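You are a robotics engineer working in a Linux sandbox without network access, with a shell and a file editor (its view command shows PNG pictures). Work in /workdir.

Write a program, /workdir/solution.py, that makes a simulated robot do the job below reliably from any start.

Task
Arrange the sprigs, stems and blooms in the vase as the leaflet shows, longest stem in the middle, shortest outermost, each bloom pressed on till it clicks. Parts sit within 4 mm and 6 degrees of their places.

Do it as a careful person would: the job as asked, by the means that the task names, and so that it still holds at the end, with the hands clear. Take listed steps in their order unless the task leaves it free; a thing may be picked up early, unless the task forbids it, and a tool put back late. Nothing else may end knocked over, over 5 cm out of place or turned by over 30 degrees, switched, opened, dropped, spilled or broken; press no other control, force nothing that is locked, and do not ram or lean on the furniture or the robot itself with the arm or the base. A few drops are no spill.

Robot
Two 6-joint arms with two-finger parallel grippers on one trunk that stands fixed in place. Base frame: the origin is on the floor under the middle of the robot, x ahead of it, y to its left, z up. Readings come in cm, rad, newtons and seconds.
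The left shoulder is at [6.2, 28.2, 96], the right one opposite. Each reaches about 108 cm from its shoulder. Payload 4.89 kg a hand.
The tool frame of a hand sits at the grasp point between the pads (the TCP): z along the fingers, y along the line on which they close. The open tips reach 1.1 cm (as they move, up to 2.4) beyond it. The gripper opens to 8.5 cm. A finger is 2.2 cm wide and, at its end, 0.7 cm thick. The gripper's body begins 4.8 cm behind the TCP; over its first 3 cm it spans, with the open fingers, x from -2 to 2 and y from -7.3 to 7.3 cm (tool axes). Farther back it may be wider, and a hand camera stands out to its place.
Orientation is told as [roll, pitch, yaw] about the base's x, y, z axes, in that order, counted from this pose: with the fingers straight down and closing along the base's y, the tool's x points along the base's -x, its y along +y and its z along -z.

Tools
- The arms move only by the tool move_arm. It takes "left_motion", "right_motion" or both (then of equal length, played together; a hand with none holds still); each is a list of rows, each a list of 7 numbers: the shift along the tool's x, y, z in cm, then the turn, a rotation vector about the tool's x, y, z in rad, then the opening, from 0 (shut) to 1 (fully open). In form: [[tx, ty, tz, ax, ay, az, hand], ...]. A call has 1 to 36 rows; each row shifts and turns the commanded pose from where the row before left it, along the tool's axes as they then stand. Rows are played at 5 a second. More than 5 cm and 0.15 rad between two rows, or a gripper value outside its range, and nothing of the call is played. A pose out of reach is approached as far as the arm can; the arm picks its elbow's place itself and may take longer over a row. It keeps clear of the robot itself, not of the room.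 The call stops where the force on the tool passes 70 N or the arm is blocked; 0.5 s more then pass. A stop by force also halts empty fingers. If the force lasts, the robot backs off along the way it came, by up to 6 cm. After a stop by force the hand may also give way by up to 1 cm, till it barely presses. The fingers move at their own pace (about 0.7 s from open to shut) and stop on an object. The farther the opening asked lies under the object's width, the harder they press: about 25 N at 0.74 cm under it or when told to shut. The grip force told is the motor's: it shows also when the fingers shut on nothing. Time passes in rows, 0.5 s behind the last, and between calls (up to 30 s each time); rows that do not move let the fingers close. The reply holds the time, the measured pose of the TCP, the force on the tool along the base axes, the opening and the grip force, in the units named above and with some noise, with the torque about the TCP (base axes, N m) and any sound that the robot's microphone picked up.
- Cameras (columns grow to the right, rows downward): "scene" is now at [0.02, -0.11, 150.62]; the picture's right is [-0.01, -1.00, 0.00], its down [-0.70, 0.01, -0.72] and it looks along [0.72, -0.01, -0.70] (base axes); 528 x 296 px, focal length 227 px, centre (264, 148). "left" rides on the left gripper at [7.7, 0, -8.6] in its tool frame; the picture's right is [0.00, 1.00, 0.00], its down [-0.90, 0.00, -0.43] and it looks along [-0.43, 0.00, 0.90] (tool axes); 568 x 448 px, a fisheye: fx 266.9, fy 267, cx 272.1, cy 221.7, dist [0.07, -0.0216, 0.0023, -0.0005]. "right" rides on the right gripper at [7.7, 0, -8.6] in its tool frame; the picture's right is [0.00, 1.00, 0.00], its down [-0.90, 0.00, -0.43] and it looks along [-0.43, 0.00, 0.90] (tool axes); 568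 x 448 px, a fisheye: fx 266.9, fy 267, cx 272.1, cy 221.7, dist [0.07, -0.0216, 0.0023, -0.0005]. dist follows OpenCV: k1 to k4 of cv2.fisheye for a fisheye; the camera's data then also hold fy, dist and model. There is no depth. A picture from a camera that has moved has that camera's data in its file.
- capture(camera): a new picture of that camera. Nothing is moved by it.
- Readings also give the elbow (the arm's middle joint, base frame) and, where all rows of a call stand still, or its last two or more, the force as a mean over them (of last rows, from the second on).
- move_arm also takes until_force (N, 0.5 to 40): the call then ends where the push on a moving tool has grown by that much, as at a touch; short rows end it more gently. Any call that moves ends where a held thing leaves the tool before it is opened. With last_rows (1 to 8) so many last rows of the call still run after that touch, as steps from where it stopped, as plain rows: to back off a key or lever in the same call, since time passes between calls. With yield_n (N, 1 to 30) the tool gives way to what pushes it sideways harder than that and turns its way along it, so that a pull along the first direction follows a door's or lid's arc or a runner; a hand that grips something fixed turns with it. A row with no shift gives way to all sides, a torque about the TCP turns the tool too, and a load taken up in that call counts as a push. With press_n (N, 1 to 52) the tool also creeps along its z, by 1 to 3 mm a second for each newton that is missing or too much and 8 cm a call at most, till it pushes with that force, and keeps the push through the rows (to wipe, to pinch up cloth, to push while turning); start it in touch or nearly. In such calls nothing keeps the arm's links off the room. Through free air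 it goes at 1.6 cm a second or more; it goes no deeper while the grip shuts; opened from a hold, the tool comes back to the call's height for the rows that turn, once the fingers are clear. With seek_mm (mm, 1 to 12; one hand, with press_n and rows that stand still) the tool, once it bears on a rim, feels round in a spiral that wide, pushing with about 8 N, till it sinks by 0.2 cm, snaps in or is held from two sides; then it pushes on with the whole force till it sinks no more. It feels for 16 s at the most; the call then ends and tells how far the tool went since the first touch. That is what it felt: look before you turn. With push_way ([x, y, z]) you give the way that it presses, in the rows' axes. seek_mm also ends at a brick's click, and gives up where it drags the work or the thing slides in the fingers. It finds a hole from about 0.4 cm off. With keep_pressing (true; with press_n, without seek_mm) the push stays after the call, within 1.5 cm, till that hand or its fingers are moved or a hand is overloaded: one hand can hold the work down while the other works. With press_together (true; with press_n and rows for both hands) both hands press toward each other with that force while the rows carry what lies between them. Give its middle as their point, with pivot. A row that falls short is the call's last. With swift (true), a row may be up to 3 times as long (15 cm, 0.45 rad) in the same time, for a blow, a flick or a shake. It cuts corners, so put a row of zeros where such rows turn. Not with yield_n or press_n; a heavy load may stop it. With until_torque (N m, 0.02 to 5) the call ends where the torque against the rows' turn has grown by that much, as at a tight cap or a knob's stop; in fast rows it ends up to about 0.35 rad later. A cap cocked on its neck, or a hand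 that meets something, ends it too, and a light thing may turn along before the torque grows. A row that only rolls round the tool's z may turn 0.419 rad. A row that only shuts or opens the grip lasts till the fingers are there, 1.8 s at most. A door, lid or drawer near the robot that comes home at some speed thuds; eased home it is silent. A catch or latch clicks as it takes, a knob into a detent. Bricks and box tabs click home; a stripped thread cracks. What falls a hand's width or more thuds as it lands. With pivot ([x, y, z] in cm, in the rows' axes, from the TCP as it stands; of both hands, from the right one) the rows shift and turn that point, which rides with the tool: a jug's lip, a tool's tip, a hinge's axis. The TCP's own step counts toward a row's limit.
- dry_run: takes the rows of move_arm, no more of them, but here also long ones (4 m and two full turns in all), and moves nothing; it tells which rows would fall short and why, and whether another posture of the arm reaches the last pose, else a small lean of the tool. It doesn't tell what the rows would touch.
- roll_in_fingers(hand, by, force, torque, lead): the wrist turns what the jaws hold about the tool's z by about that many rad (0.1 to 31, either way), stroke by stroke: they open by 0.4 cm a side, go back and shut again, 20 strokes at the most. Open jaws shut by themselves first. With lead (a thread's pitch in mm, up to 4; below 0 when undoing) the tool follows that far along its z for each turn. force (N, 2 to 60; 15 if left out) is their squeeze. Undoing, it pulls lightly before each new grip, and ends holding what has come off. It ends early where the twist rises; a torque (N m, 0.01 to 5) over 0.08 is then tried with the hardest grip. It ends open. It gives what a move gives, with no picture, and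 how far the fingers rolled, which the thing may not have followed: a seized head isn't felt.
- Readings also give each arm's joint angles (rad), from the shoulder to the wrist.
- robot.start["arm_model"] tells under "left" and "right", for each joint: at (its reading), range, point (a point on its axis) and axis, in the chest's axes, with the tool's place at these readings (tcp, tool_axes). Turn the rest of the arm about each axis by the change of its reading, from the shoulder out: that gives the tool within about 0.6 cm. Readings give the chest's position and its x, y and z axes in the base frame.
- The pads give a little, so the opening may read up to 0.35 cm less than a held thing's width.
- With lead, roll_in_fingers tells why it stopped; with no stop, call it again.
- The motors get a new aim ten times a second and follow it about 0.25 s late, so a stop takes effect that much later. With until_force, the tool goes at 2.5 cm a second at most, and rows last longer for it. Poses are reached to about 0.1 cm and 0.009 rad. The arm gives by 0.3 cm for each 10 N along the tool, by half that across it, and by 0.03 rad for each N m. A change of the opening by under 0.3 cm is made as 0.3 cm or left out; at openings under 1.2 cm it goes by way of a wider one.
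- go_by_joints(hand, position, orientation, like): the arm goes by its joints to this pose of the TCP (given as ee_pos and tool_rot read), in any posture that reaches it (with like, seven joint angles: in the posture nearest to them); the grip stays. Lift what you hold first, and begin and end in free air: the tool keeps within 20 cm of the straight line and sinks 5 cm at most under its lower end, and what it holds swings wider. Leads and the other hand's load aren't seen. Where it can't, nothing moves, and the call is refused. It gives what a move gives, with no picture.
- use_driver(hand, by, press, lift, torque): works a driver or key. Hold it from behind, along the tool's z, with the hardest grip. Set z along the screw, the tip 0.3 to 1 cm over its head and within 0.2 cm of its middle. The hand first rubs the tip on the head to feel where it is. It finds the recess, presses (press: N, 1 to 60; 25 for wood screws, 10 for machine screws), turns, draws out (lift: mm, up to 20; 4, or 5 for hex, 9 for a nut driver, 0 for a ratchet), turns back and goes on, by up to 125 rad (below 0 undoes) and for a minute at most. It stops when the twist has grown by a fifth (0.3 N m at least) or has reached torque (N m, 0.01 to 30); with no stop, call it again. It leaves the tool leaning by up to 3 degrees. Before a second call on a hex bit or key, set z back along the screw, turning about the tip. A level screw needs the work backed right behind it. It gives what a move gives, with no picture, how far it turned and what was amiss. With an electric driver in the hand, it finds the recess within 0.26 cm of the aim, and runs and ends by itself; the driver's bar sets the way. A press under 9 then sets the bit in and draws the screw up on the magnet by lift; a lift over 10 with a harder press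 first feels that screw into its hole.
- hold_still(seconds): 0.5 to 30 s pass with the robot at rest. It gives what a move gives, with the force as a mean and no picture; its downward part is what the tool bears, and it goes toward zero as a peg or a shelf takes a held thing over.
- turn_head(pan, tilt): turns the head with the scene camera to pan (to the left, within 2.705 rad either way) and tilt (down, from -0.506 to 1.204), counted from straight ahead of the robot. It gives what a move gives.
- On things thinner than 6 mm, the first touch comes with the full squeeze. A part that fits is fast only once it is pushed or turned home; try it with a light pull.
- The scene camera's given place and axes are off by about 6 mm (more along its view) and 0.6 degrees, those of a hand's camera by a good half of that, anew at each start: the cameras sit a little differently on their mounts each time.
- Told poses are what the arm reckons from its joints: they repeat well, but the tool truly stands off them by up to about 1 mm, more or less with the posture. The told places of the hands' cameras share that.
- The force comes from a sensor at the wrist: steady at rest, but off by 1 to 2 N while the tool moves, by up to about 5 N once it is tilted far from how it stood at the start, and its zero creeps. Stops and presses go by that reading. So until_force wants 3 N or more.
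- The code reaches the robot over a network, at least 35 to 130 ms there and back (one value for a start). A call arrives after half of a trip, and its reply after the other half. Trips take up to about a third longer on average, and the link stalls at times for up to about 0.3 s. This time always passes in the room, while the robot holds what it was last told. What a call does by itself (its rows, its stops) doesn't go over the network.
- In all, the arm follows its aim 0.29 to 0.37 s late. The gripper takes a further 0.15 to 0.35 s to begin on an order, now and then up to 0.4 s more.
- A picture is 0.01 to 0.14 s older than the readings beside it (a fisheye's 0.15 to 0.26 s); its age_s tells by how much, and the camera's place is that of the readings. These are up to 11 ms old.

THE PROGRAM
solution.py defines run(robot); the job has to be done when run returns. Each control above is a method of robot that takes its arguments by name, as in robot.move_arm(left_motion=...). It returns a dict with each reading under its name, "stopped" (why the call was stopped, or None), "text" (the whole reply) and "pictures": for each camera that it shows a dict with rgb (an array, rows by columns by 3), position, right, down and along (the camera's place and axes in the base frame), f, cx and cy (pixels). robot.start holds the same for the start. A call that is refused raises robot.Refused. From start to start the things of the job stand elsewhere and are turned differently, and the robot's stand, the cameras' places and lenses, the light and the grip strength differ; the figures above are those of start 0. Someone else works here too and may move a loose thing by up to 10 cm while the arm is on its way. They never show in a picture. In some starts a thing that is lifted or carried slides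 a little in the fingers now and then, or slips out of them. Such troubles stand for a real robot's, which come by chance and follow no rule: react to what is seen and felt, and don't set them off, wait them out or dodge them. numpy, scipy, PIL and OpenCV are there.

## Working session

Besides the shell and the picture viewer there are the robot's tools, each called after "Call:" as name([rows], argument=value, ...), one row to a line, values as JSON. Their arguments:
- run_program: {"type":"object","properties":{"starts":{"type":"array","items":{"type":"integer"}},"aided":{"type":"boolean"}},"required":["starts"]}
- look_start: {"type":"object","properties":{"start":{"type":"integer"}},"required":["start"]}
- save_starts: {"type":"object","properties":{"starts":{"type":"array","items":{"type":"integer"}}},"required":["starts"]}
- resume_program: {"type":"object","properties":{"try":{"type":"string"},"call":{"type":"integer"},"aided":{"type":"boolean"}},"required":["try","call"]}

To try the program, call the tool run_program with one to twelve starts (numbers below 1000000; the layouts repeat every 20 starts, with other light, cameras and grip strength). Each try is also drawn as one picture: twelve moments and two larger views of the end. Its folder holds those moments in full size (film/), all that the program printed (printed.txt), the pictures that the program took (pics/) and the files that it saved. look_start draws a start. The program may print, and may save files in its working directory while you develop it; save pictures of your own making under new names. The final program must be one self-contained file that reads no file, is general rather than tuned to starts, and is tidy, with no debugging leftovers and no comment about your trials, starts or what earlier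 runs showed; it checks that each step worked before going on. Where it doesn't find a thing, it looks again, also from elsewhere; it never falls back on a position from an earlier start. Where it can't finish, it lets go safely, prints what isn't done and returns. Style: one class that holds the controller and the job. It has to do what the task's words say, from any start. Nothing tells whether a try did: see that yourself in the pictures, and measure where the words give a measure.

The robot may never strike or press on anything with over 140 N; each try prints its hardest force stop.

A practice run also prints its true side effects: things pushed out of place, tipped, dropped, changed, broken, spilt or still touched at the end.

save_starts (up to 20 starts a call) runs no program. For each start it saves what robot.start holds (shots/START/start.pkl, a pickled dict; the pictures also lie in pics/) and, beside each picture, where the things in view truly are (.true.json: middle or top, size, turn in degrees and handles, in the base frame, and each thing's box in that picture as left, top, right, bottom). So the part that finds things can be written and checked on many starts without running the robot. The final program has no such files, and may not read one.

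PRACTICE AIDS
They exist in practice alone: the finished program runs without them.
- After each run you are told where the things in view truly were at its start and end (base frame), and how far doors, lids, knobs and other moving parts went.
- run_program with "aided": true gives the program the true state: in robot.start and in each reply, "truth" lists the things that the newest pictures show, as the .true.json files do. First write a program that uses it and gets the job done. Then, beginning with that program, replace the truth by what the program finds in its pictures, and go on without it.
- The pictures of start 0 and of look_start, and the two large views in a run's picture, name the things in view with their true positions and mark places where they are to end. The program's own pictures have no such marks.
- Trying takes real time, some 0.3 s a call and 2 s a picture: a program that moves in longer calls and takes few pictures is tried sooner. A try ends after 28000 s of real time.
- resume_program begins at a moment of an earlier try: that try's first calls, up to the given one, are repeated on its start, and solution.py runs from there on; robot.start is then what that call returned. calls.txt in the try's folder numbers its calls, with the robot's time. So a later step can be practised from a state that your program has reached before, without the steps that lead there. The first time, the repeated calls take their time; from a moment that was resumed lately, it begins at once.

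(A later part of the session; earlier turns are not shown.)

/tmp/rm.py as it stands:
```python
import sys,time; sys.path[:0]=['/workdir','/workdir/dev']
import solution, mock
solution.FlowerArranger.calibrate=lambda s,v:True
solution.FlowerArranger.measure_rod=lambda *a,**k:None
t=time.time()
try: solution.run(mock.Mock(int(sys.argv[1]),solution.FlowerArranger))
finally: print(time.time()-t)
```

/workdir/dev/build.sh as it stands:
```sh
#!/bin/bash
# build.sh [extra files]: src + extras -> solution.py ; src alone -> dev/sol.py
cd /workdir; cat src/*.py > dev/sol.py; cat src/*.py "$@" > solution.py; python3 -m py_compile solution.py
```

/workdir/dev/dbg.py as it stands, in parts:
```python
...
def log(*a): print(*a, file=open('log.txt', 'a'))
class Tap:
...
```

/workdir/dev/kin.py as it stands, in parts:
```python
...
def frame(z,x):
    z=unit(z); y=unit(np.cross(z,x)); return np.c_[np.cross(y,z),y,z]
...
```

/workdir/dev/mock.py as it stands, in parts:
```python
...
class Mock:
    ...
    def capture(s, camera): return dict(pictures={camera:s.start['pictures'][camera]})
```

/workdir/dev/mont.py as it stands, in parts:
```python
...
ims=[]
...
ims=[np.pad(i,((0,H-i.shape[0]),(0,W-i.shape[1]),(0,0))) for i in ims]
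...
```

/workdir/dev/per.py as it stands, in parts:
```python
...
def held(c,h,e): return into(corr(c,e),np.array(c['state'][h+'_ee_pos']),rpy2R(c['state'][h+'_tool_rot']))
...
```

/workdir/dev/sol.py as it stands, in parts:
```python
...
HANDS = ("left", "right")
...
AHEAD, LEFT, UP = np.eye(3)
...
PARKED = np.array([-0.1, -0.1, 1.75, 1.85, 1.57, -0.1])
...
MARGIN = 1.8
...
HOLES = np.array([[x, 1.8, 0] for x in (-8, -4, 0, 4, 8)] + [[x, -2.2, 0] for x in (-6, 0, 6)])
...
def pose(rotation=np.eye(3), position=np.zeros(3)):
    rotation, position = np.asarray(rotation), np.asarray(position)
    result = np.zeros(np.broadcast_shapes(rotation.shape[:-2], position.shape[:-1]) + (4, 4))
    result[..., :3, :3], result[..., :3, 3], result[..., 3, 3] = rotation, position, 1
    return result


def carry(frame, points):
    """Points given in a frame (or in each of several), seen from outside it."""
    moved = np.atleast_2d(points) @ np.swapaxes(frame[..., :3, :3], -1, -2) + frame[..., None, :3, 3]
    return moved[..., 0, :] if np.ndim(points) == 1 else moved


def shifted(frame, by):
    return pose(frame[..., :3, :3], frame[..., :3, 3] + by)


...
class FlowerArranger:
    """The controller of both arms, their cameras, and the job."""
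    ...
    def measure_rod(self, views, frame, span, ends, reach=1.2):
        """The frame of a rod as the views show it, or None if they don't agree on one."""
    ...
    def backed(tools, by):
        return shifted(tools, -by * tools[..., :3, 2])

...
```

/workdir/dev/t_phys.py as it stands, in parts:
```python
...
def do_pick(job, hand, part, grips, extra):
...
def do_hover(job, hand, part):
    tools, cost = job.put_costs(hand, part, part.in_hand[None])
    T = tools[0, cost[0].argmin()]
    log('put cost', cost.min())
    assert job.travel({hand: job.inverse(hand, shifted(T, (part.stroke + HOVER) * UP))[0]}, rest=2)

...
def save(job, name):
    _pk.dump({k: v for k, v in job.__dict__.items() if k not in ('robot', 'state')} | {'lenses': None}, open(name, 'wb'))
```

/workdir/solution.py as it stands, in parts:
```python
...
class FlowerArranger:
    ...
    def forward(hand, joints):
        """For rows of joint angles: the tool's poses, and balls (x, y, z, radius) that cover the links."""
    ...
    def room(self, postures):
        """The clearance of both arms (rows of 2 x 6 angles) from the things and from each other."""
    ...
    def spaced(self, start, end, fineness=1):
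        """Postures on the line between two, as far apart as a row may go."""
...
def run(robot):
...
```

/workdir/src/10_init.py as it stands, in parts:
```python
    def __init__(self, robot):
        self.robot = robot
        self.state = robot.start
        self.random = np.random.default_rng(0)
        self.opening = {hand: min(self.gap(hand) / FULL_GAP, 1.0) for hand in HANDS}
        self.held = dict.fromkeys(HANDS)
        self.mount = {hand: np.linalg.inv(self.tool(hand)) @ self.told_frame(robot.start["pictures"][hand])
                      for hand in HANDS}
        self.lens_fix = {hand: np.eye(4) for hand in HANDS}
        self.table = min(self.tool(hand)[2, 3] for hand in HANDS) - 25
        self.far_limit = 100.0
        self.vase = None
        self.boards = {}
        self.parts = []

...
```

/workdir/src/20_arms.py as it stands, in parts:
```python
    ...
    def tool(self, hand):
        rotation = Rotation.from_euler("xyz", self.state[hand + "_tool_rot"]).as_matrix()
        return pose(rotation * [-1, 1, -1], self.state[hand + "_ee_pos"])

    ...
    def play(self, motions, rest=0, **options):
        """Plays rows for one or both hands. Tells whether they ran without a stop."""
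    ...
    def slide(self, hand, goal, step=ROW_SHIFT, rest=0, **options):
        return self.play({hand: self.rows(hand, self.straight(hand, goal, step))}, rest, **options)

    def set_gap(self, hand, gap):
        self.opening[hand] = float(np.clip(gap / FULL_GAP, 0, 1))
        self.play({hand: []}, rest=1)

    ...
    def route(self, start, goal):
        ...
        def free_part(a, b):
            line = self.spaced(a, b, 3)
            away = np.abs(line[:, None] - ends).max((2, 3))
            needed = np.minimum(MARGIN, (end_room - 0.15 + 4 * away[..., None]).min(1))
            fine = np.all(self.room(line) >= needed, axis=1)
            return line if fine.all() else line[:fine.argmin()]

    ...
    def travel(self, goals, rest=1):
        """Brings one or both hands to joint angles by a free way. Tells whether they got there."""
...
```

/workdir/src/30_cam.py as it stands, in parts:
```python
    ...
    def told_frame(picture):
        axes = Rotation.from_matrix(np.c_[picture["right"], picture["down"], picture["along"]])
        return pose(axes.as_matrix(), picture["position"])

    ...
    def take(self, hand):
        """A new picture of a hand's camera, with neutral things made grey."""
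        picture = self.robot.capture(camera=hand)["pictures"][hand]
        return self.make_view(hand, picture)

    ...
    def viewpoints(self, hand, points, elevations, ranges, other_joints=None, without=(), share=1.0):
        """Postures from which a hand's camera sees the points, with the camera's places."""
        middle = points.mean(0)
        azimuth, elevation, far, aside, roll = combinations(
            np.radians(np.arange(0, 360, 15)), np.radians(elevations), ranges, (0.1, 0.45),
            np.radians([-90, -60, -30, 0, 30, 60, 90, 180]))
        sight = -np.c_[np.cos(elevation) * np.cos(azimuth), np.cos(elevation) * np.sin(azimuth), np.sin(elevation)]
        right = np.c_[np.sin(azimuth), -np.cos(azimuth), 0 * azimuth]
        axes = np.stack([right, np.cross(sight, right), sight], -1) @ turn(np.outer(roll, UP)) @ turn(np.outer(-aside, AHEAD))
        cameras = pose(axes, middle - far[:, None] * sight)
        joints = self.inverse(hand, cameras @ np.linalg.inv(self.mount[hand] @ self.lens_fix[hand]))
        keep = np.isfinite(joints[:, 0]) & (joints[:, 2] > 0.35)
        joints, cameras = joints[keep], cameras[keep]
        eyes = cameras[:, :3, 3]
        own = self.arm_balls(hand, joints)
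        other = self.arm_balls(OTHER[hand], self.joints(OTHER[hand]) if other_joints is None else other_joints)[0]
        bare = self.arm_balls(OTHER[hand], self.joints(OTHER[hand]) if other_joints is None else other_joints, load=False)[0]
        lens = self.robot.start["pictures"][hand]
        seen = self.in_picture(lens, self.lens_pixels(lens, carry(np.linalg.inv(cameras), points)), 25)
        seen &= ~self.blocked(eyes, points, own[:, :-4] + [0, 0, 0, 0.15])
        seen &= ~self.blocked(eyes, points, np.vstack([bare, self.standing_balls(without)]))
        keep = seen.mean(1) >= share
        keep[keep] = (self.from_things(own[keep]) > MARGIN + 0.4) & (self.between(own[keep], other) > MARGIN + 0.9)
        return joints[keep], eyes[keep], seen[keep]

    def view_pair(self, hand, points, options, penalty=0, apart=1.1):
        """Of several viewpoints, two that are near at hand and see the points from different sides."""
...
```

```bash
cd /tmp/m; cat > /tmp/dbg1.py <<'EOF'
import sys,time; sys.path[:0]=['/workdir','/workdir/dev']
import solution, mock, numpy as np
FA=solution.FlowerArranger
FA.calibrate=lambda s,v:True
FA.measure_rod=lambda *a,**k:None
r0=FA.route
def route(s,a,b):
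    t=time.time(); r=r0(s,a,b)
    if r is None:
        print('FAIL',a,b,s.room(np.array([a,b])),time.time()-t)
        print(s.forward('left',b[0])[0], s.room(s.spaced(a,b,3)).T)
    return r
FA.route=route
solution.run(mock.Mock(0,FA))
EOF
python3 /tmp/dbg1.py
```

```text
FAIL [[-0.1  -0.1   1.75  1.85  1.57 -0.1 ]
 [ 0.44  0.79  1.04  1.83  1.57 -0.09]] [[ 0.04  0.82  1.56  2.79  0.67  0.5 ]
 [ 0.44  0.79  1.04  1.83  1.57 -0.09]] [[25.64  1.13 22.37]
 [ 3.93  1.13  2.77]] 2.3263494968414307
[[[-0.96 -0.15  0.22 77.93]
  [-0.26  0.56 -0.79  7.12]
  [-0.   -0.82 -0.57 86.43]
  [ 0.   -0.    0.    1.  ]]] [[26.79 27.93 29.05 30.16 31.11 29.93 28.76 27.62 26.51 25.43 24.37 23.35 22.27 21.13 19.97 18.79 17.59 16.36 15.13 13.89 12.65 11.44 10.31  9.28  8.29  7.32  6.32  5.23  3.93]
 [ 1.13  1.13  1.13  1.13  1.13  1.13  1.13  1.13  1.13  1.13  1.13  1.13  1.13  1.13  1.13  1.13  1.13  1.13  1.13  1.13  1.13  1.13  1.13  1.13  1.13  1.13  1.13  1.13  1.13]
 [21.28 20.23 19.21 18.19 17.17 16.19 15.25 14.35 13.5  12.71 11.99 11.34 10.68  9.74  8.92  8.19  7.62  7.21  6.29  5.44  4.73  3.98  3.38  3.01  2.74  2.47  2.57  2.55  2.77]]
FAIL [[-0.1  -0.1   1.75  1.85  1.57 -0.1 ]
 [ 0.44  0.79  1.04  1.83  1.57 -0.09]] [[ 0.4   0.91  1.93  4.03  1.95  1.71]
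 [ 0.44  0.79  1.04  1.83  1.57 -0.09]] [[25.64  1.13 22.37]
 [ 2.77  1.13  3.57]] 2.6068649291992188
[[[ 0.   -0.34  0.94 68.71]
  [-1.   -0.    0.   10.82]
  [-0.   -0.94 -0.34 85.85]
  [ 0.   -0.    0.    1.  ]]] [[26.78 27.91 29.04 30.16 31.26 30.61 29.58 28.58 27.63 26.72 25.84 25.   24.18 23.37 22.55 21.74 20.92 20.1  19.29 18.42 17.49 16.56 15.64 14.74 13.84 12.96 12.09 11.24 10.42  9.62  8.85  8.12
   7.44  6.79  6.17  5.6   4.99  4.4   3.87  3.4   3.04  2.77]
 [ 1.13  1.13  1.13  1.13  1.13  1.13  1.13  1.13  1.13  1.13  1.13  1.13  1.13  1.13  1.13  1.13  1.13  1.13  1.13  1.13  1.13  1.13  1.13  1.13  1.13  1.13  1.13  1.13  1.13  1.13  1.13  1.13
   1.13  1.13  1.13  1.13  1.13  1.13  1.13  1.13  1.13  1.13]
 [21.37 20.42 19.45 18.48 17.55 16.68 15.87 15.13 14.38 13.69 13.08 12.39 11.71 11.09 10.52  9.63  8.27  6.97  5.73  4.56  3.48  2.51  1.67  0.99  0.54  0.34  0.34  0.06  0.04  0.26  0.58  0.48
   0.12 -0.06 -0.02  0.26  0.73  1.26  1.61  2.14  2.8   3.57]]
```

```bash
cd /workdir; python3 - <<'EOF'
s=open('src/20_arms.py').read()
s=s.replace("""            away = np.abs(line[:, None] - ends).max((2, 3))
            needed = np.minimum(MARGIN, (end_room - 0.15 + 4 * away[..., None]).min(1))
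""","""            away = np.abs(line[:, None] - ends).max(3)
            away = np.concatenate([away, away.max(2, keepdims=True)], 2)
            needed = np.minimum(MARGIN, (end_room - 0.15 + 4 * away).min(1))
""")
open('src/20_arms.py','w').write(s)
EOF
dev/build.sh dev/dbg.py dev/t_phys.py dev/t1.py; cd /tmp/m; rm -f *; python3 /tmp/rm.py 0; cut -c1-150 log.txt | sed -n 34,44p
```

```text
3.6735310554504395
put cost 0.03287164284859311
31 move t 55.0 {'right_motion': 14} | r [71.04, 3.13, 91.78] [0.0, 0.0, 0.524] F[0.0, 0.0, 0.0] gap 0.5 0.0  ['']
32 move t 58.0 {'left_motion': 12} | l [77.93, 7.12, 86.43] [-0.958, -0.002, 0.266] F[0.0, 0.0, 0.0] gap 1.9 0.0  ['']
33 capture left
34 move t 63.6 {'left_motion': 25} | l [68.71, 10.82, 85.85] [-1.22, -0.001, 1.575] F[0.0, 0.0, 0.0] gap 1.9 0.0  ['']
35 capture left
measured None expected [71.04  3.13 81.68] [-0.  0.  1.]
36 move t 65.0 {'right_motion': 4} | r [71.04, 3.13, 91.08] [0.0, 0.0, 0.524] F[0.0, 0.0, 0.0] gap 0.5 0.0  ['']
SAVED
37 capture left
38 move t 66.8 {'right_motion': 6, 'until_force': 12} | r [71.04, 3.13, 90.68] [0.0, 0.0, 0.524] F[0.0, 0.0, 0.0] gap 0.5 0.0  ['']
```

Call:
run_program(starts=[0], aided=true)

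```text
start 0: the program ran to its end; ended at 104 s after 55 calls; force stops 0; side effects: none; picture: runs/007_start0/film.png
truly, at the start (base frame, cm): blue and white vase middle [69.3, 3.6, 77.2], turned -105.0 degrees; short flower stem middle [83.2, 29.0, 76.4], turned -97.0 degrees; medium flower stem middle [84.8, 42.4, 76.4], turned -97.0 degrees; long flower stem middle [83.7, 33.5, 76.4], turned -97.0 degrees; medium flower stem middle [82.7, 24.5, 76.4], turned -97.0 degrees; short flower stem middle [84.3, 37.9, 76.4], turned -97.0 degrees; leaf sprig middle [89.3, -11.7, 75.2], turned 142.0 degrees; leaf sprig middle [80.1, -18.2, 75.6], turned -145.0 degrees; leaf sprig middle [85.5, -31.4, 80.3], turned -130.0 degrees; pink bloom middle [77.8, -30.8, 76.8], turned 124.0 degrees; yellow bloom middle [65.7, -13.7, 75.9], turned -6.0 degrees; orange bloom middle [72.0, -9.0, 76.6], turned 27.0 degrees; purple bloom middle [70.0, -31.5, 76.8], turned -180.0 degrees; red bloom middle [68.7, -22.6, 76.8], turned 4.0 degrees; stem board middle [83.7, 33.5, 75.2], turned -97.0 degrees; bloom board middle [77.5, -23.5, 75.5], turned -90.0 degrees
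truly, at the end (base frame, cm): blue and white vase middle [69.3, 3.6, 77.2], turned -105.0 degrees; short flower stem middle [71.0, 3.2, 82.1], turned -152.0 degrees; medium flower stem middle [84.8, 42.4, 76.4], turned -97.0 degrees; long flower stem middle [83.7, 33.5, 76.4], turned -97.0 degrees; medium flower stem middle [82.7, 24.5, 76.4], turned -97.0 degrees; short flower stem middle [84.3, 37.9, 76.4], turned -97.0 degrees; leaf sprig middle [89.3, -11.7, 75.2], turned 142.0 degrees; leaf sprig middle [80.1, -18.2, 75.6], turned -145.0 degrees; leaf sprig middle [85.5, -31.4, 80.3], turned -130.0 degrees; pink bloom middle [77.8, -30.8, 76.8], turned 124.0 degrees; yellow bloom middle [65.7, -13.7, 75.9], turned -6.0 degrees; orange bloom middle [72.0, -9.0, 76.6], turned 27.0 degrees; purple bloom middle [70.0, -31.5, 76.8], turned -180.0 degrees; red bloom middle [68.7, -22.6, 76.8], turned 4.0 degrees; stem board middle [83.7, 33.5, 75.2], turned -97.0 degrees; bloom board middle [77.5, -23.5, 75.5], turned -90.0 degrees
```

```bash
cd /workdir/runs/007_start0; cut -c1-260 log.txt | sed -n 18,90p
```

```text
18 move t 34.6 {'right_motion': 23} | r [56.56, -33.65, 113.39] [-0.018, -0.197, -0.002] F[0.3, 0.0, -0.4] gap 8.52 0.0  
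calibrated True [69.34  3.52 80.51] -104.54125401263478
pick cost 0.152035741894078 [3.65 0.   1.4 ] [-1. -0. -0.]
19 move t 37.8 {'left_motion': 10} | l [81.32, 29.31, 83.4] [0.002, -0.002, -0.122] F[0.0, 0.0, 0.9] gap 1.92 0.0  
20 move t 39.5 {'left_motion': 5} | l [81.25, 29.24, 77.84] [0.002, -0.004, -0.122] F[-0.1, -0.7, 0.9] gap 1.92 0.0  
21 move t 41.0 {'left_motion': 1} | l [81.25, 29.24, 77.84] [0.002, -0.004, -0.122] F[0.1, -0.4, 1.0] gap 0.52 22.4  
22 move t 42.6 {'left_motion': 4} | l [81.19, 29.22, 82.76] [-0.007, 0.002, -0.122] F[0.3, 0.0, 0.1] gap 0.52 22.5  
meet [ 0.24  0.2   1.85  2.35  1.23 -1.01] 0.03258513042127842 [-0. -0. -1.] [ 0.   0.  10.1]
23 move t 45.9 {'left_motion': 10} | l [58.72, 7.05, 100.78] [0.092, -0.442, -1.32] F[-0.3, -0.3, 0.5] gap 0.52 22.4  
24 move t 47.6 {'right_motion': 1} | r [56.55, -33.65, 113.38] [-0.017, -0.196, -0.003] F[-0.5, -0.3, -0.1] gap 1.88 0.0  
25 move t 50.3 {'right_motion': 10} | r [61.66, -3.98, 104.51] [1.131, -0.08, 0.288] F[-0.8, -0.6, 0.2] gap 1.88 0.1  
26 move t 52.1 {'right_motion': 5} | r [60.39, 0.91, 102.22] [1.131, -0.08, 0.286] F[-0.3, -1.3, 0.1] gap 1.88 0.1  
27 move t 53.6 {'right_motion': 1} | r [60.4, 0.91, 102.23] [1.127, -0.082, 0.293] F[-0.9, -1.7, 0.2] gap 0.52 22.7  
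28 move t 54.9 {'left_motion': 1} | l [58.74, 7.06, 100.81] [0.093, -0.44, -1.319] F[-0.4, -0.2, 0.3] gap 1.88 0.1  
29 move t 56.5 {'left_motion': 4} | l [57.66, 9.19, 105.69] [0.093, -0.44, -1.319] F[0.0, -1.0, 0.7] gap 1.88 0.1  
30 move t 59.4 {'left_motion': 11} | l [56.57, 33.57, 113.44] [0.019, -0.199, -0.003] F[0.0, -0.7, 0.8] gap 1.88 0.1  
put cost 0.03410770275078024
31 move t 63.1 {'right_motion': 14} | r [70.99, 3.01, 91.78] [-0.005, 0.004, 0.522] F[0.1, 0.1, 0.3] gap 0.52 22.6  
32 move t 66.5 {'left_motion': 12} | l [77.79, 6.87, 86.76] [-0.962, -0.003, 0.259] F[-1.9, -1.2, 1.4] gap 1.88 0.0  
33 capture left
34 move t 74.8 {'left_motion': 36} | l [68.73, 10.59, 86.3] [-1.218, 0.002, 1.567] F[-0.1, 0.3, 4.3] gap 1.88 0.0  
35 capture left
measured (array([71.08,  2.81, 81.81]), array([0.  , 0.01, 1.  ])) expected [71.06  3.04 81.7 ] [ 0. -0.  1.]
36 move t 76.4 {'right_motion': 4} | r [71.0, 3.21, 90.97] [0.002, -0.002, 0.522] F[-0.3, 0.3, 0.5] gap 0.52 22.4  
SAVED
37 capture left
38 move t 78.5 {'right_motion': 6, 'until_force': 12} | r [71.0, 3.22, 90.59] [0.002, -0.002, 0.522] F[-0.4, 0.2, 0.3] gap 0.52 22.9  
depth -0.09999999999999998 foot [71.09  3.08 80.64] [-0.02, -0.06, 0.0]
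39 move t 80.4 {'right_motion': 6, 'until_force': 12} | r [71.01, 3.23, 90.13] [0.002, -0.002, 0.522] F[-0.2, 0.2, 0.3] gap 0.52 22.6  
depth 0.30000000000000004 foot [71.1   3.09 80.18] [-0.02, -0.02, 0.01]
40 move t 82.1 {'right_motion': 5, 'until_force': 12} | r [71.0, 3.23, 89.79] [0.002, -0.002, 0.522] F[-0.5, 0.0, -0.1] gap 0.52 22.9  
depth 0.7000000000000002 foot [71.09  3.09 79.84] [-0.01, -0.08, 0.01]
41 move t 84.1 {'right_motion': 6, 'until_force': 12} | r [71.01, 3.21, 89.38] [0.002, -0.002, 0.522] F[-0.4, 0.2, 0.2] gap 0.52 23.0  
depth 1.1 foot [71.1   3.07 79.43] [-0.02, -0.06, 0.01]
42 move t 86.0 {'right_motion': 6, 'until_force': 12} | r [70.99, 3.22, 88.97] [0.002, -0.002, 0.522] F[-0.3, 0.2, 0.4] gap 0.52 22.6  
depth 1.5 foot [71.08  3.08 79.02] [-0.01, -0.05, 0.01]
43 move t 87.9 {'right_motion': 6, 'until_force': 12} | r [71.01, 3.21, 88.59] [0.002, -0.002, 0.522] F[-0.3, 0.3, 0.1] gap 0.52 22.7  
depth 1.9000000000000004 foot [71.1   3.07 78.64] [-0.04, -0.03, 0.0]
44 move t 89.9 {'right_motion': 6, 'until_force': 12} | r [70.98, 3.2, 88.2] [0.002, -0.002, 0.522] F[-0.3, 0.2, 0.1] gap 0.52 22.7  
depth 2.3000000000000003 foot [71.07  3.06 78.25] [-0.04, -0.04, 0.0]
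45 move t 91.8 {'right_motion': 6, 'until_force': 12} | r [71.07, 3.21, 87.72] [0.002, 0.0, 0.522] F[-0.3, -0.1, 0.1] gap 0.52 22.8  
depth 2.7 foot [71.14  3.06 77.77] [-0.04, -0.04, 0.02]
46 move t 93.5 {'right_motion': 5, 'until_force': 12} | r [70.98, 3.19, 87.31] [0.002, -0.002, 0.522] F[-0.3, 0.3, 0.3] gap 0.52 22.1  
depth 3.1 foot [71.07  3.05 77.36] [-0.05, -0.05, 0.0]
47 move t 95.2 {'right_motion': 5, 'until_force': 12} | r [70.99, 3.22, 87.02] [0.002, -0.002, 0.522] F[-0.1, -0.1, 0.3] gap 0.52 22.7  
depth 3.5 foot [71.08  3.08 77.07] [0.02, -0.02, -0.01]
48 move t 97.2 {'right_motion': 6, 'until_force': 12} | r [71.03, 3.22, 86.55] [0.002, -0.002, 0.522] F[-0.3, -0.1, -0.1] gap 0.52 22.5  
depth 3.9000000000000004 foot [71.12  3.08 76.6 ] [0.02, -0.04, 0.0]
49 move t 98.9 {'right_motion': 5, 'until_force': 12} | r [71.04, 3.23, 86.51] [0.002, 0.0, 0.522] F[-0.9, -0.3, 5.7] gap 0.52 22.6  
depth 4.300000000000001 foot [71.11  3.08 76.56] [-0.04, 0.05, -0.01]
50 move t 100.6 {'right_motion': 7, 'until_force': 12} | r [71.03, 3.22, 86.5] [0.0, -0.007, 0.522] F[0.3, 0.4, 0.8] gap 0.52 22.9 stopped in row 6 (right hand): the force on the tool changed by as much as was asked; the commanded pose now lies on the row's li
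depth 4.7 foot [71.17  3.09 76.55] [-0.03, -0.02, -0.02]
51 capture left
52 move t 102.0 {'right_motion': 1} | r [71.03, 3.22, 86.5] [0.0, -0.007, 0.522] F[-0.2, 0.2, 0.4] gap 1.48 0.0  
53 move t 103.8 {'right_motion': 5} | r [70.98, 3.19, 92.48] [0.0, -0.007, 0.522] F[-0.6, 0.0, -0.5] gap 1.48 0.0  
54 capture left
[{'name': 'blue and white vase', 'centre': [69.3, 3.6, 77.2], 'size': [20.0, 7.6, 6.5], 'yaw': -105.0, 'tilt': 0, 'foot_top_z': [74.0, 80.5]}, {'name': 'short flower stem', 'centre': [71.0, 3.2, 82.1], 'size': [0.6, 0.5, 11.3], 'yaw': -152.0, 'tilt': 0, 'foot_
```

View /workdir/runs/007_start0/film.png

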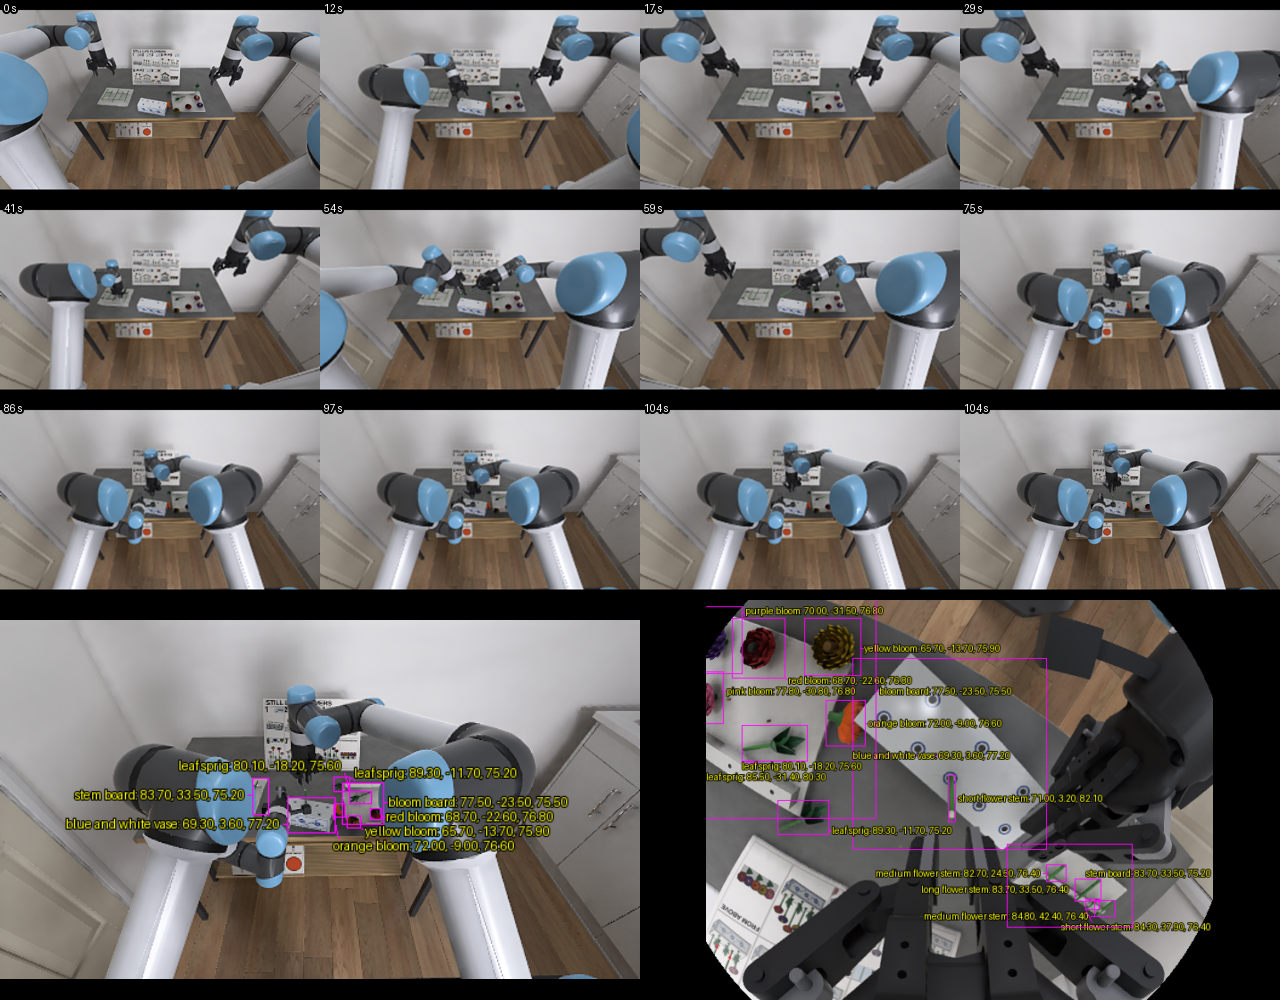

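```bash
cd /workdir; python3 - <<'EOF'
s=open('src/10_init.py').read()
s=s.replace("""        self.mount = {hand: np.linalg.inv(self.tool(hand)) @ self.told_frame(robot.start["pictures"][hand])
                      for hand in HANDS}
""","""        self.lens = {hand: robot.start["pictures"][hand] for hand in HANDS}
        self.mount = {hand: np.linalg.inv(self.tool(hand)) @ self.told_frame(self.lens[hand]) for hand in HANDS}
""")
open('src/10_init.py','w').write(s)
s=open('src/30_cam.py').read()
s=s.replace('lens = self.robot.start["pictures"][hand]','lens = self.lens[hand]')
open('src/30_cam.py','w').write(s)
EOF
cat >> dev/t_phys.py <<'EOF'

def load(tap, name, start=0):
    job = tap.job = FlowerArranger.__new__(FlowerArranger)
    job.__dict__.update(_pk.load(open(name, 'rb')))
    job.robot = tap; job.state = tap.start
    if 'lens' not in job.__dict__: job.lens = _pk.load(open(f'/workdir/shots/{start}/start.pkl', 'rb'))['pictures']
    return job
def show(tap, key):
    log('TRUTH', [(t['name'], t['centre'], t['yaw'], t['tilt']) for t in tap.r.capture(camera='left')['truth'] if any(k in t['name'] for k in key) and t['centre'][2] > 77.1])
EOF
cat > dev/t1.py <<'EOF'

def run(robot):
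    tap = Tap(robot); job = load(tap, '/workdir/runs/007_start0/job.pkl')
    part = job.held['right']; T = job.tool('right')
    for d in ([.1, 0, 0], [.17, 0, 0], [.25, 0, 0], [0, -.12, 0], [0, -.2, 0], [-.2, 0, 0], [0, .2, 0], [.35, 0, 0]):
        log('offset', d)
        S = shifted(T, np.array(d))
        job.slide('right', S, rest=2)
        ok = job.slide('right', shifted(S, -1.6 * UP), 0.15, rest=3, until_force=4)
        log('   ->', ok, 'foot', (job.tool('right') @ part.in_hand)[:3, 3] - carry(job.vase, HOLES[2]))
        if not ok and d[0] > .3:
            job.play({'right': []}, rest=3, press_n=8, seek_mm=5)
            log('   seek ->', 'foot', (job.tool('right') @ part.in_hand)[:3, 3] - carry(job.vase, HOLES[2]))
        job.slide('right', shifted(job.tool('right'), (T[2, 3] - job.tool('right')[2, 3]) * UP), 0.5)
    show(tap, ['stem', 'vase'])
    job.slide('right', T, rest=2)
    job.slide('right', shifted(T, -5.2 * UP), 0.3, until_force=15)
    job.play({'right': []}, rest=3, press_n=15)
    log('pull')
    B = job.tool('right')
    job.slide('right', shifted(B, 0.8 * UP), 0.1, rest=3, until_force=6)
    show(tap, ['stem', 'vase'])
    job.slide('right', shifted(B, 0.1 * UP), 0.3, rest=1)
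    job.set_gap('right', 1.5)
    for k in (0.6, 0.8, 0.95):
        job.slide('right', shifted(B, 0.3 * UP + B[:3, 1] * k), 0.1, rest=2)
        show(tap, ['stem', 'vase'])
    job.slide('right', shifted(B, 0.3 * UP), 0.3, rest=2)
    job.slide('right', job.backed(job.tool('right'), 6), 1.5)
    show(tap, ['stem', 'vase'])
    job.held['right'] = None; part.frame = pose(np.eye(3), carry(job.vase, HOLES[2]) - 4 * UP)
    stem = part
    bloom = next(p for p in job.parts if p.name.startswith('red'))
    grips, gc = job.grips(bloom)
    do_pick(job, 'right', bloom, grips, gc)
    bloom.goal = shifted(stem.frame, 10.6 * UP)
    do_hover(job, 'right', bloom)
    job.travel({'left': PARKED})
    pts = carry(stem.frame, np.outer(np.linspace(7, 13.5, 6), UP))
    for j in job.view_pair('left', pts, job.viewpoints('left', pts, (-5, 5, 15), (11, 15), without=[stem], share=0.8)):
        if job.travel({'left': j}, rest=2): job.take('left')
    job.play({'right': []}, rest=1)
    save(job, 'job.pkl'); log('SAVED')
EOF
dev/build.sh dev/dbg.py dev/t_phys.py dev/t1.py
```

```text
(no output)
```

Call:
resume_program(try="007_start0", call=36, aided=true)

```text
start 0: the program ran to its end; ended at 182 s after 53 calls; force stops 0; side effects: none; picture: runs/008_start0/film.png
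truly, at the start (base frame, cm): blue and white vase middle [69.3, 3.6, 77.2], turned -105.0 degrees; short flower stem middle [83.2, 29.0, 76.4], turned -97.0 degrees; medium flower stem middle [84.8, 42.4, 76.4], turned -97.0 degrees; long flower stem middle [83.7, 33.5, 76.4], turned -97.0 degrees; medium flower stem middle [82.7, 24.5, 76.4], turned -97.0 degrees; short flower stem middle [84.3, 37.9, 76.4], turned -97.0 degrees; leaf sprig middle [89.3, -11.7, 75.2], turned 142.0 degrees; leaf sprig middle [80.1, -18.2, 75.6], turned -145.0 degrees; leaf sprig middle [85.5, -31.4, 80.3], turned -130.0 degrees; pink bloom middle [77.8, -30.8, 76.8], turned 124.0 degrees; yellow bloom middle [65.7, -13.7, 75.9], turned -6.0 degrees; orange bloom middle [72.0, -9.0, 76.6], turned 27.0 degrees; purple bloom middle [70.0, -31.5, 76.8], turned -180.0 degrees; red bloom middle [68.7, -22.6, 76.8], turned 4.0 degrees; stem board middle [83.7, 33.5, 75.2], turned -97.0 degrees; bloom board middle [77.5, -23.5, 75.5], turned -90.0 degrees
truly, at the end (base frame, cm): blue and white vase middle [69.3, 3.6, 77.2], turned -105.0 degrees; short flower stem middle [71.0, 3.3, 82.1], turned -152.0 degrees; medium flower stem middle [84.8, 42.4, 76.4], turned -97.0 degrees; long flower stem middle [83.7, 33.5, 76.4], turned -97.0 degrees; medium flower stem middle [82.7, 24.5, 76.4], turned -97.0 degrees; short flower stem middle [84.3, 37.9, 76.4], turned -97.0 degrees; leaf sprig middle [89.3, -11.7, 75.2], turned 142.0 degrees; leaf sprig middle [80.1, -18.2, 75.6], turned -145.0 degrees; leaf sprig middle [85.5, -31.4, 80.3], turned -130.0 degrees; pink bloom middle [77.8, -30.8, 76.8], turned 124.0 degrees; yellow bloom middle [65.7, -13.7, 75.9], turned -6.0 degrees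; orange bloom middle [72.0, -9.0, 76.6], turned 28.0 degrees; purple bloom middle [70.0, -31.5, 76.8], turned -180.0 degrees; red bloom middle [74.1, -23.2, 76.5], turned 18.0 degrees; bloom board middle [77.5, -23.5, 75.5], turned -90.0 degrees; stem board middle [83.7, 33.5, 75.2], turned -97.0 degrees
```

```bash
cd /workdir/runs/008_start0; sed 's/\[0.0[0-9]*, -\?0.0[0-9]*, 0.52[0-9]*\]//; s/_motion//' log.txt | cut -c1-330
```

```text
offset [0.1, 0, 0]
1 move t 77.8 {'right': 3} | r [71.11, 3.21, 90.97]  F[-0.4, 0.3, 0.2] gap 0.52 22.8  
2 move t 81.3 {'right': 14, 'until_force': 4} | r [71.11, 3.21, 89.42]  F[-0.3, -0.1, 0.2] gap 0.52 22.5  
   -> True foot [ 0.1  -0.   -1.04]
3 move t 82.8 {'right': 4} | r [71.09, 3.19, 90.95]  F[-0.4, 0.5, -0.2] gap 0.52 23.0  
offset [0.17, 0, 0]
4 move t 84.1 {'right': 3} | r [71.25, 3.21, 90.97]  F[0.0, 0.4, -0.1] gap 0.52 22.6  
5 move t 87.7 {'right': 14, 'until_force': 4} | r [71.1, 3.2, 89.47]  F[-0.4, 0.2, 0.1] gap 0.52 22.4  
   -> True foot [ 0.09 -0.01 -0.99]
6 move t 89.2 {'right': 4} | r [71.09, 3.19, 90.99]  F[-0.5, 0.4, -0.5] gap 0.52 22.5  
offset [0.25, 0, 0]
7 move t 90.5 {'right': 3} | r [71.29, 3.19, 91.01]  F[-0.2, 0.5, -0.2] gap 0.52 23.1  
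8 move t 92.4 {'right': 14, 'until_force': 4} | r [71.28, 3.19, 90.53]  F[-0.3, 0.2, 0.1] gap 0.52 22.3 stopped in row 6 (right hand): the force on the tool changed by as much as was asked; the commanded pose now lies on the row's line, as far along as the tool got 
   -> False foot [ 0.28 -0.02  0.07]
9 move t 93.3 {'right': 1} | r [71.28, 3.21, 90.96]  F[0.0, 0.1, -0.2] gap 0.52 22.9  
offset [0, -0.12, 0]
10 move t 94.7 {'right': 3} | r [71.07, 3.09, 90.98]  F[-0.3, 0.3, 0.2] gap 0.52 22.9  
11 move t 98.2 {'right': 14, 'until_force': 4} | r [71.03, 3.12, 89.35]  F[-0.3, -0.2, 0.3] gap 0.52 22.7  
   -> True foot [ 0.03 -0.09 -1.11]
12 move t 99.7 {'right': 4} | r [71.01, 3.11, 90.97]  F[-0.3, 0.0, -0.4] gap 0.52 22.8  
offset [0, -0.2, 0]
13 move t 101.0 {'right': 3} | r [71.01, 3.02, 90.97]  F[-0.7, 0.3, -0.6] gap 0.52 22.7  
14 move t 104.6 {'right': 14, 'until_force': 4} | r [71.07, 3.04, 89.45]  F[-0.4, 0.7, -0.1] gap 0.52 22.9  
   -> True foot [ 0.07 -0.16 -1.01]
15 move t 106.1 {'right': 4} | r [71.04, 2.96, 90.94]  F[-0.2, 0.2, -0.4] gap 0.52 22.5  
offset [-0.2, 0, 0]
16 move t 107.4 {'right': 3} | r [70.77, 3.24, 91.03]  F[-0.2, 0.1, -0.3] gap 0.52 22.3  
17 move t 109.4 {'right': 15, 'until_force': 4} | r [70.78, 3.25, 90.52]  F[-0.4, 0.1, 0.2] gap 0.52 22.6 stopped in row 7 (right hand): the force on the tool changed by as much as was asked; the commanded pose now lies on the row's line, as far along as the tool got 
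   -> False foot [-0.22  0.04  0.06]
18 move t 110.3 {'right': 1} | r [70.77, 3.25, 90.92]  F[-0.3, 0.4, -0.6] gap 0.52 22.7  
offset [0, 0.2, 0]
19 move t 111.7 {'right': 3} | r [71.04, 3.44, 91.03]  F[-0.7, 0.1, -0.4] gap 0.52 22.6  
20 move t 113.6 {'right': 15, 'until_force': 4} | r [71.01, 3.41, 90.5]  F[-0.3, 0.4, 0.7] gap 0.52 22.8 stopped in row 7 (right hand): the force on the tool changed by as much as was asked; the commanded pose now lies on the row's line, as far along as the tool got 
   -> False foot [0.01 0.2  0.04]
21 move t 114.6 {'right': 1} | r [71.02, 3.41, 90.96]  F[-0.4, 0.2, -0.5] gap 0.52 22.5  
offset [0.35, 0, 0]
22 move t 115.9 {'right': 3} | r [71.37, 3.19, 90.99]  F[-0.3, 0.5, -0.2] gap 0.52 23.1  
23 move t 117.8 {'right': 14, 'until_force': 4} | r [71.34, 3.2, 90.52]  F[-0.1, 0.4, 0.3] gap 0.52 22.2 stopped in row 7 (right hand): the force on the tool changed by as much as was asked; the commanded pose now lies on the row's line, as far along as the tool got 
   -> False foot [ 0.34 -0.01  0.06]
24 move t 129.5 {'right': 3, 'press_n': 8, 'seek_mm': 5} | r [71.07, 3.35, 86.47] [-0.016, 0.004, 0.524] F[0.0, 0.4, 1.1] gap 0.52 22.9 stopped in row 3 (right hand): it sank and bears again, or is held from two sides; the commanded pose is now the measured one ['the right tool went since the first touch: [-0.29, 0.17, -4.05]']
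   seek -> foot [ 0.12 -0.04 -3.99]
25 move t 132.2 {'right': 10} | r [71.06, 3.37, 90.93] [-0.016, 0.002, 0.524] F[0.1, 0.2, -0.4] gap 0.52 23.0  
TRUTH [('blue and white vase', [69.3, 3.6, 77.2], -105.0, 0), ('short flower stem', [71.1, 3.2, 86.6], -150.0, 2)]
26 move t 133.6 {'right': 3} | r [71.07, 3.18, 91.01]  F[-0.3, 0.3, -0.5] gap 0.52 22.6  
27 move t 137.9 {'right': 18, 'until_force': 15} | r [71.18, 3.23, 86.45]  F[-1.0, -0.4, 13.0] gap 0.52 22.8  
28 move t 139.3 {'right': 3, 'press_n': 15} | r [71.19, 3.27, 86.45]  F[-0.3, -0.5, 14.9] gap 0.52 22.5  
pull
29 move t 142.2 {'right': 11, 'until_force': 6} | r [71.1, 3.21, 86.47]  F[0.0, -0.3, 0.2] gap 0.52 22.7  
TRUTH [('blue and white vase', [69.3, 3.6, 77.2], -105.0, 0), ('short flower stem', [71.1, 3.2, 82.2], -150.0, 1)]
30 move t 143.4 {'right': 2} | r [71.11, 3.28, 86.54]  F[-0.3, -0.2, -0.1] gap 0.52 22.2  
31 move t 144.5 {'right': 1} | r [71.11, 3.27, 86.54]  F[-0.3, 0.4, 0.0] gap 1.48 0.0  
32 move t 147.1 {'right': 9} | r [70.89, 3.76, 86.76]  F[0.2, 0.3, -0.3] gap 1.48 0.1  
TRUTH [('blue and white vase', [69.3, 3.6, 77.2], -105.0, 0), ('short flower stem', [71.0, 3.2, 82.1], -150.0, 0)]
33 move t 148.9 {'right': 5} | r [70.82, 3.98, 86.77]  F[0.1, -0.7, -0.5] gap 1.52 0.5  
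TRUTH [('blue and white vase', [69.3, 3.6, 77.2], -105.0, 0), ('short flower stem', [71.0, 3.3, 82.2], -151.0, 3)]
34 move t 150.5 {'right': 4} | r [70.78, 4.04, 86.77]  F[1.8, -1.6, -0.5] gap 1.56 0.9  
TRUTH [('blue and white vase', [69.3, 3.6, 77.2], -105.0, 0), ('short flower stem', [70.9, 3.3, 82.2], -152.0, 3)]
35 move t 152.3 {'right': 5} | r [71.14, 3.36, 86.67]  F[-0.4, 0.4, -0.2] gap 1.48 0.0  
36 move t 154.0 {'right': 5} | r [71.12, 3.37, 92.74]  F[-0.4, 0.1, 0.1] gap 1.48 0.1  
TRUTH [('blue and white vase', [69.3, 3.6, 77.2], -105.0, 0), ('short flower stem', [71.0, 3.3, 82.1], -152.0, 3)]
pick cost 0.2775600088802237 [0.   0.   3.15] [-0. -0. -1.]
37 move t 156.6 {'right': 7} | r [68.6, -22.62, 83.61] [0.002, -0.002, 0.26] F[-0.1, 0.8, -0.2] gap 6.28 0.0  
38 move t 158.3 {'right': 5} | r [68.64, -22.65, 78.03] [-0.005, 0.005, 0.262] F[-0.3, 0.0, 0.0] gap 6.28 0.1  
39 move t 160.1 {'right': 1} | r [68.64, -22.65, 78.03] [-0.005, 0.005, 0.262] F[-0.2, 0.5, -0.1] gap 0.0 20.6  
40 move t 161.6 {'right': 4} | r [68.71, -22.62, 83.07] [0.004, 0.002, 0.262] F[0.0, 0.4, -0.6] gap 0.0 20.8  
put cost 0.005012295588297508
41 move t 164.0 {'right': 8} | r [71.04, 3.1, 92.36] [-0.004, 0.007, 0.522] F[-0.3, 0.4, -0.4] gap 0.0 20.1  
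42 move t 168.6 {'left': 19} | l [56.52, 33.6, 113.44] [0.021, -0.201, -0.005] F[0.6, -1.1, 0.9] gap 1.88 0.0  
43 move t 175.3 {'left': 20} | l [72.67, -4.69, 87.25] [1.307, 0.007, -1.04] F[-0.8, 1.0, 4.8] gap 1.88 0.1  
44 capture left
45 move t 181.1 {'left': 22} | l [63.32, 1.48, 87.22] [1.305, 0.003, -2.616] F[-2.6, -1.2, 3.1] gap 1.88 0.1  
46 capture left
47 move t 182.2 {'right': 1} | r [71.02, 3.08, 92.37] [-0.003, 0.007, 0.522] F[0.0, 0.5, -0.1] gap 0.0 20.2  
SAVED
```

```bash
cd /workdir; tail -3 runs/008_start0/calls.txt; cat > dev/t1.py <<'EOF'

def run(robot):
    tap = Tap(robot); job = load(tap, '/workdir/runs/008_start0/job.pkl')
    red = job.held['right']; job.held['right'] = None; red.frame = pose(np.eye(3), [74.1, -23.2, 74.8])
    stem = next(p for p in job.parts if p.name.startswith('short') and p.frame[2, 2] > .9)
    job.travel({'left': PARKED})
    bloom = next(p for p in job.parts if p.name.startswith('pink'))
    grips, gc = job.grips(bloom)
    do_pick(job, 'right', bloom, grips, gc)
    bloom.goal = shifted(stem.frame, 10.6 * UP)
    do_hover(job, 'right', bloom)
    pts = carry(stem.frame, np.outer(np.linspace(7, 13.5, 6), UP))
    views = []
    for j in job.view_pair('left', pts, job.viewpoints('left', pts, (-5, 5, 15), (11, 15), without=[stem], share=0.8)):
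        if job.travel({'left': j}, rest=2): views.append(job.take('left'))
    job.play({'right': []}, rest=1)
    M = job.measure_rod(views, stem.frame, (4.5, 10.4), [(10.6, -1)])
    log('stem', None if M is None else (M[:3, 3], M[:3, 2], carry(M, 11.3 * UP)))
    if M is not None: stem.frame = M
    save(job, 'job.pkl'); log('SAVED')
    show(tap, ['stem', 'bloom'])
EOF
dev/build.sh dev/dbg.py dev/t_phys.py dev/t1.py
```

```text
87 181.1 s move_arm
88 181.2 s capture
89 182.2 s move_arm
```

Call:
resume_program(try="008_start0", call=89, aided=true)

```text
start 0: the program ran to its end; ended at 209 s after 10 calls; force stops 0; side effects: sl bloom0 is still touched; picture: runs/009_start0/film.png
truly, at the start (base frame, cm): blue and white vase middle [69.3, 3.6, 77.2], turned -105.0 degrees; short flower stem middle [83.2, 29.0, 76.4], turned -97.0 degrees; medium flower stem middle [84.8, 42.4, 76.4], turned -97.0 degrees; long flower stem middle [83.7, 33.5, 76.4], turned -97.0 degrees; medium flower stem middle [82.7, 24.5, 76.4], turned -97.0 degrees; short flower stem middle [84.3, 37.9, 76.4], turned -97.0 degrees; leaf sprig middle [89.3, -11.7, 75.2], turned 142.0 degrees; leaf sprig middle [80.1, -18.2, 75.6], turned -145.0 degrees; leaf sprig middle [85.5, -31.4, 80.3], turned -130.0 degrees; pink bloom middle [77.8, -30.8, 76.8], turned 124.0 degrees; yellow bloom middle [65.7, -13.7, 75.9], turned -6.0 degrees; orange bloom middle [72.0, -9.0, 76.6], turned 27.0 degrees; purple bloom middle [70.0, -31.5, 76.8], turned -180.0 degrees; red bloom middle [68.7, -22.6, 76.8], turned 4.0 degrees; stem board middle [83.7, 33.5, 75.2], turned -97.0 degrees; bloom board middle [77.5, -23.5, 75.5], turned -90.0 degrees
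truly, at the end (base frame, cm): blue and white vase middle [69.3, 3.6, 77.2], turned -105.0 degrees; short flower stem middle [71.0, 3.3, 82.1], turned -152.0 degrees; medium flower stem middle [84.8, 42.4, 76.4], turned -97.0 degrees; long flower stem middle [83.7, 33.5, 76.4], turned -97.0 degrees; medium flower stem middle [82.7, 24.5, 76.4], turned -97.0 degrees; leaf sprig middle [89.3, -11.7, 75.2], turned 142.0 degrees; leaf sprig middle [80.1, -18.2, 75.6], turned -145.0 degrees; leaf sprig middle [85.5, -31.4, 80.3], turned -130.0 degrees; pink bloom middle [71.1, 3.0, 91.4], turned 154.0 degrees; yellow bloom middle [65.7, -13.7, 75.9], turned -6.0 degrees; orange bloom middle [72.0, -9.0, 76.6], turned 28.0 degrees; purple bloom middle [70.0, -31.5, 76.8], turned 180.0 degrees; red bloom middle [74.1, -23.2, 76.5], turned 18.0 degrees; bloom board middle [77.5, -23.5, 75.5], turned -90.0 degrees; stem board middle [83.7, 33.5, 75.2], turned -97.0 degrees; flower leaflet middle [108.3, 0.8, 87.3], turned -92.0 degrees
```

```bash
cd /workdir/runs/009_start0; sed 's/_motion//' log.txt | cut -c1-330; cat /workdir/dev/mont.py; cat > /workdir/dev/cm.py <<'EOF'
# cm.py out cols scale files.pkl : montage of captures
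import sys,pickle,cv2,numpy as np
out,cols,sc=sys.argv[1],int(sys.argv[2]),float(sys.argv[3]); ims=[]
for f in sys.argv[4:]:
    c=pickle.load(open(f,'rb')); im=cv2.resize(np.ascontiguousarray((c.get('picture') or c)['rgb'][...,::-1]),None,fx=sc,fy=sc,interpolation=cv2.INTER_CUBIC if sc>1 else cv2.INTER_AREA)
    cv2.putText(im,f.split('/')[-1][:-4],(4,14),0,.5,(0,255,255),1); ims.append(im)
while len(ims)%cols: ims.append(0*ims[0])
cv2.imwrite(out,np.vstack([np.hstack(ims[i:i+cols]) for i in range(0,len(ims),cols)]))
EOF
python3 /workdir/dev/cm.py /tmp/a.png 2 1.3 c*.pkl
```

```text
1 move t 187.7 {'left': 23} | l [56.47, 33.77, 113.39] [0.014, -0.204, -0.006] F[0.3, 0.1, 1.0] gap 1.88 0.1  
pick cost 0.24140342461550868 [0.   0.   3.15] [-0. -0. -1.]
2 move t 190.4 {'right': 9} | r [77.88, -30.79, 83.7] [-0.002, -0.001, -0.002] F[-0.5, 0.8, -0.3] gap 6.24 0.0  
3 move t 192.2 {'right': 5} | r [77.76, -30.81, 78.01] [-0.003, -0.001, 0.0] F[-0.8, 0.3, 0.1] gap 6.24 0.1  
4 move t 194.2 {'right': 1} | r [77.77, -30.81, 78.02] [-0.003, -0.001, 0.0] F[-0.4, 0.2, 0.0] gap 4.8 24.9  
5 move t 195.7 {'right': 4} | r [77.75, -30.8, 83.04] [-0.003, -0.001, 0.0] F[-0.5, 0.4, -0.5] gap 4.8 24.8  
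put cost 0.007052118221234858
6 move t 198.5 {'right': 10} | r [71.02, 3.0, 92.61] [0.0, -0.007, 0.525] F[0.1, 0.0, -0.6] gap 4.8 24.8  
7 move t 208.1 {'left': 25} | l [63.37, 1.56, 87.11] [1.306, 0.001, -2.609] F[-2.6, -1.2, 3.1] gap 1.88 0.0  
8 capture left
9 move t 209.1 {'right': 1} | r [71.03, 2.99, 92.61] [0.0, -0.007, 0.525] F[-0.2, -0.2, -0.1] gap 4.8 24.6  
stem None
SAVED
TRUTH [('short flower stem', [71.0, 3.3, 82.1], -152.0, 3), ('pink bloom', [71.1, 3.0, 91.4], 154.0, 1)]
import sys,cv2,numpy as np
# usage: mont.py out cols scale rot files...
out,cols,sc,rot=sys.argv[1],int(sys.argv[2]),float(sys.argv[3]),int(sys.argv[4])
ims=[]
for f in sys.argv[5:]:
    im=cv2.imread(f)
    if rot: im=im[::-1,::-1].copy()
    im=cv2.resize(im,None,fx=sc,fy=sc,interpolation=cv2.INTER_CUBIC if sc>1 else cv2.INTER_AREA)
    cv2.putText(im,f.split('/')[-1],(5,15),0,0.5,(0,255,255),1)
    ims.append(im)
H=max(i.shape[0] for i in ims);W=max(i.shape[1] for i in ims)
ims=[np.pad(i,((0,H-i.shape[0]),(0,W-i.shape[1]),(0,0))) for i in ims]
while len(ims)%cols: ims.append(ims[0]*0)
cv2.imwrite(out,np.vstack([np.hstack(ims[i:i+cols]) for i in range(0,len(ims),cols)]))
```

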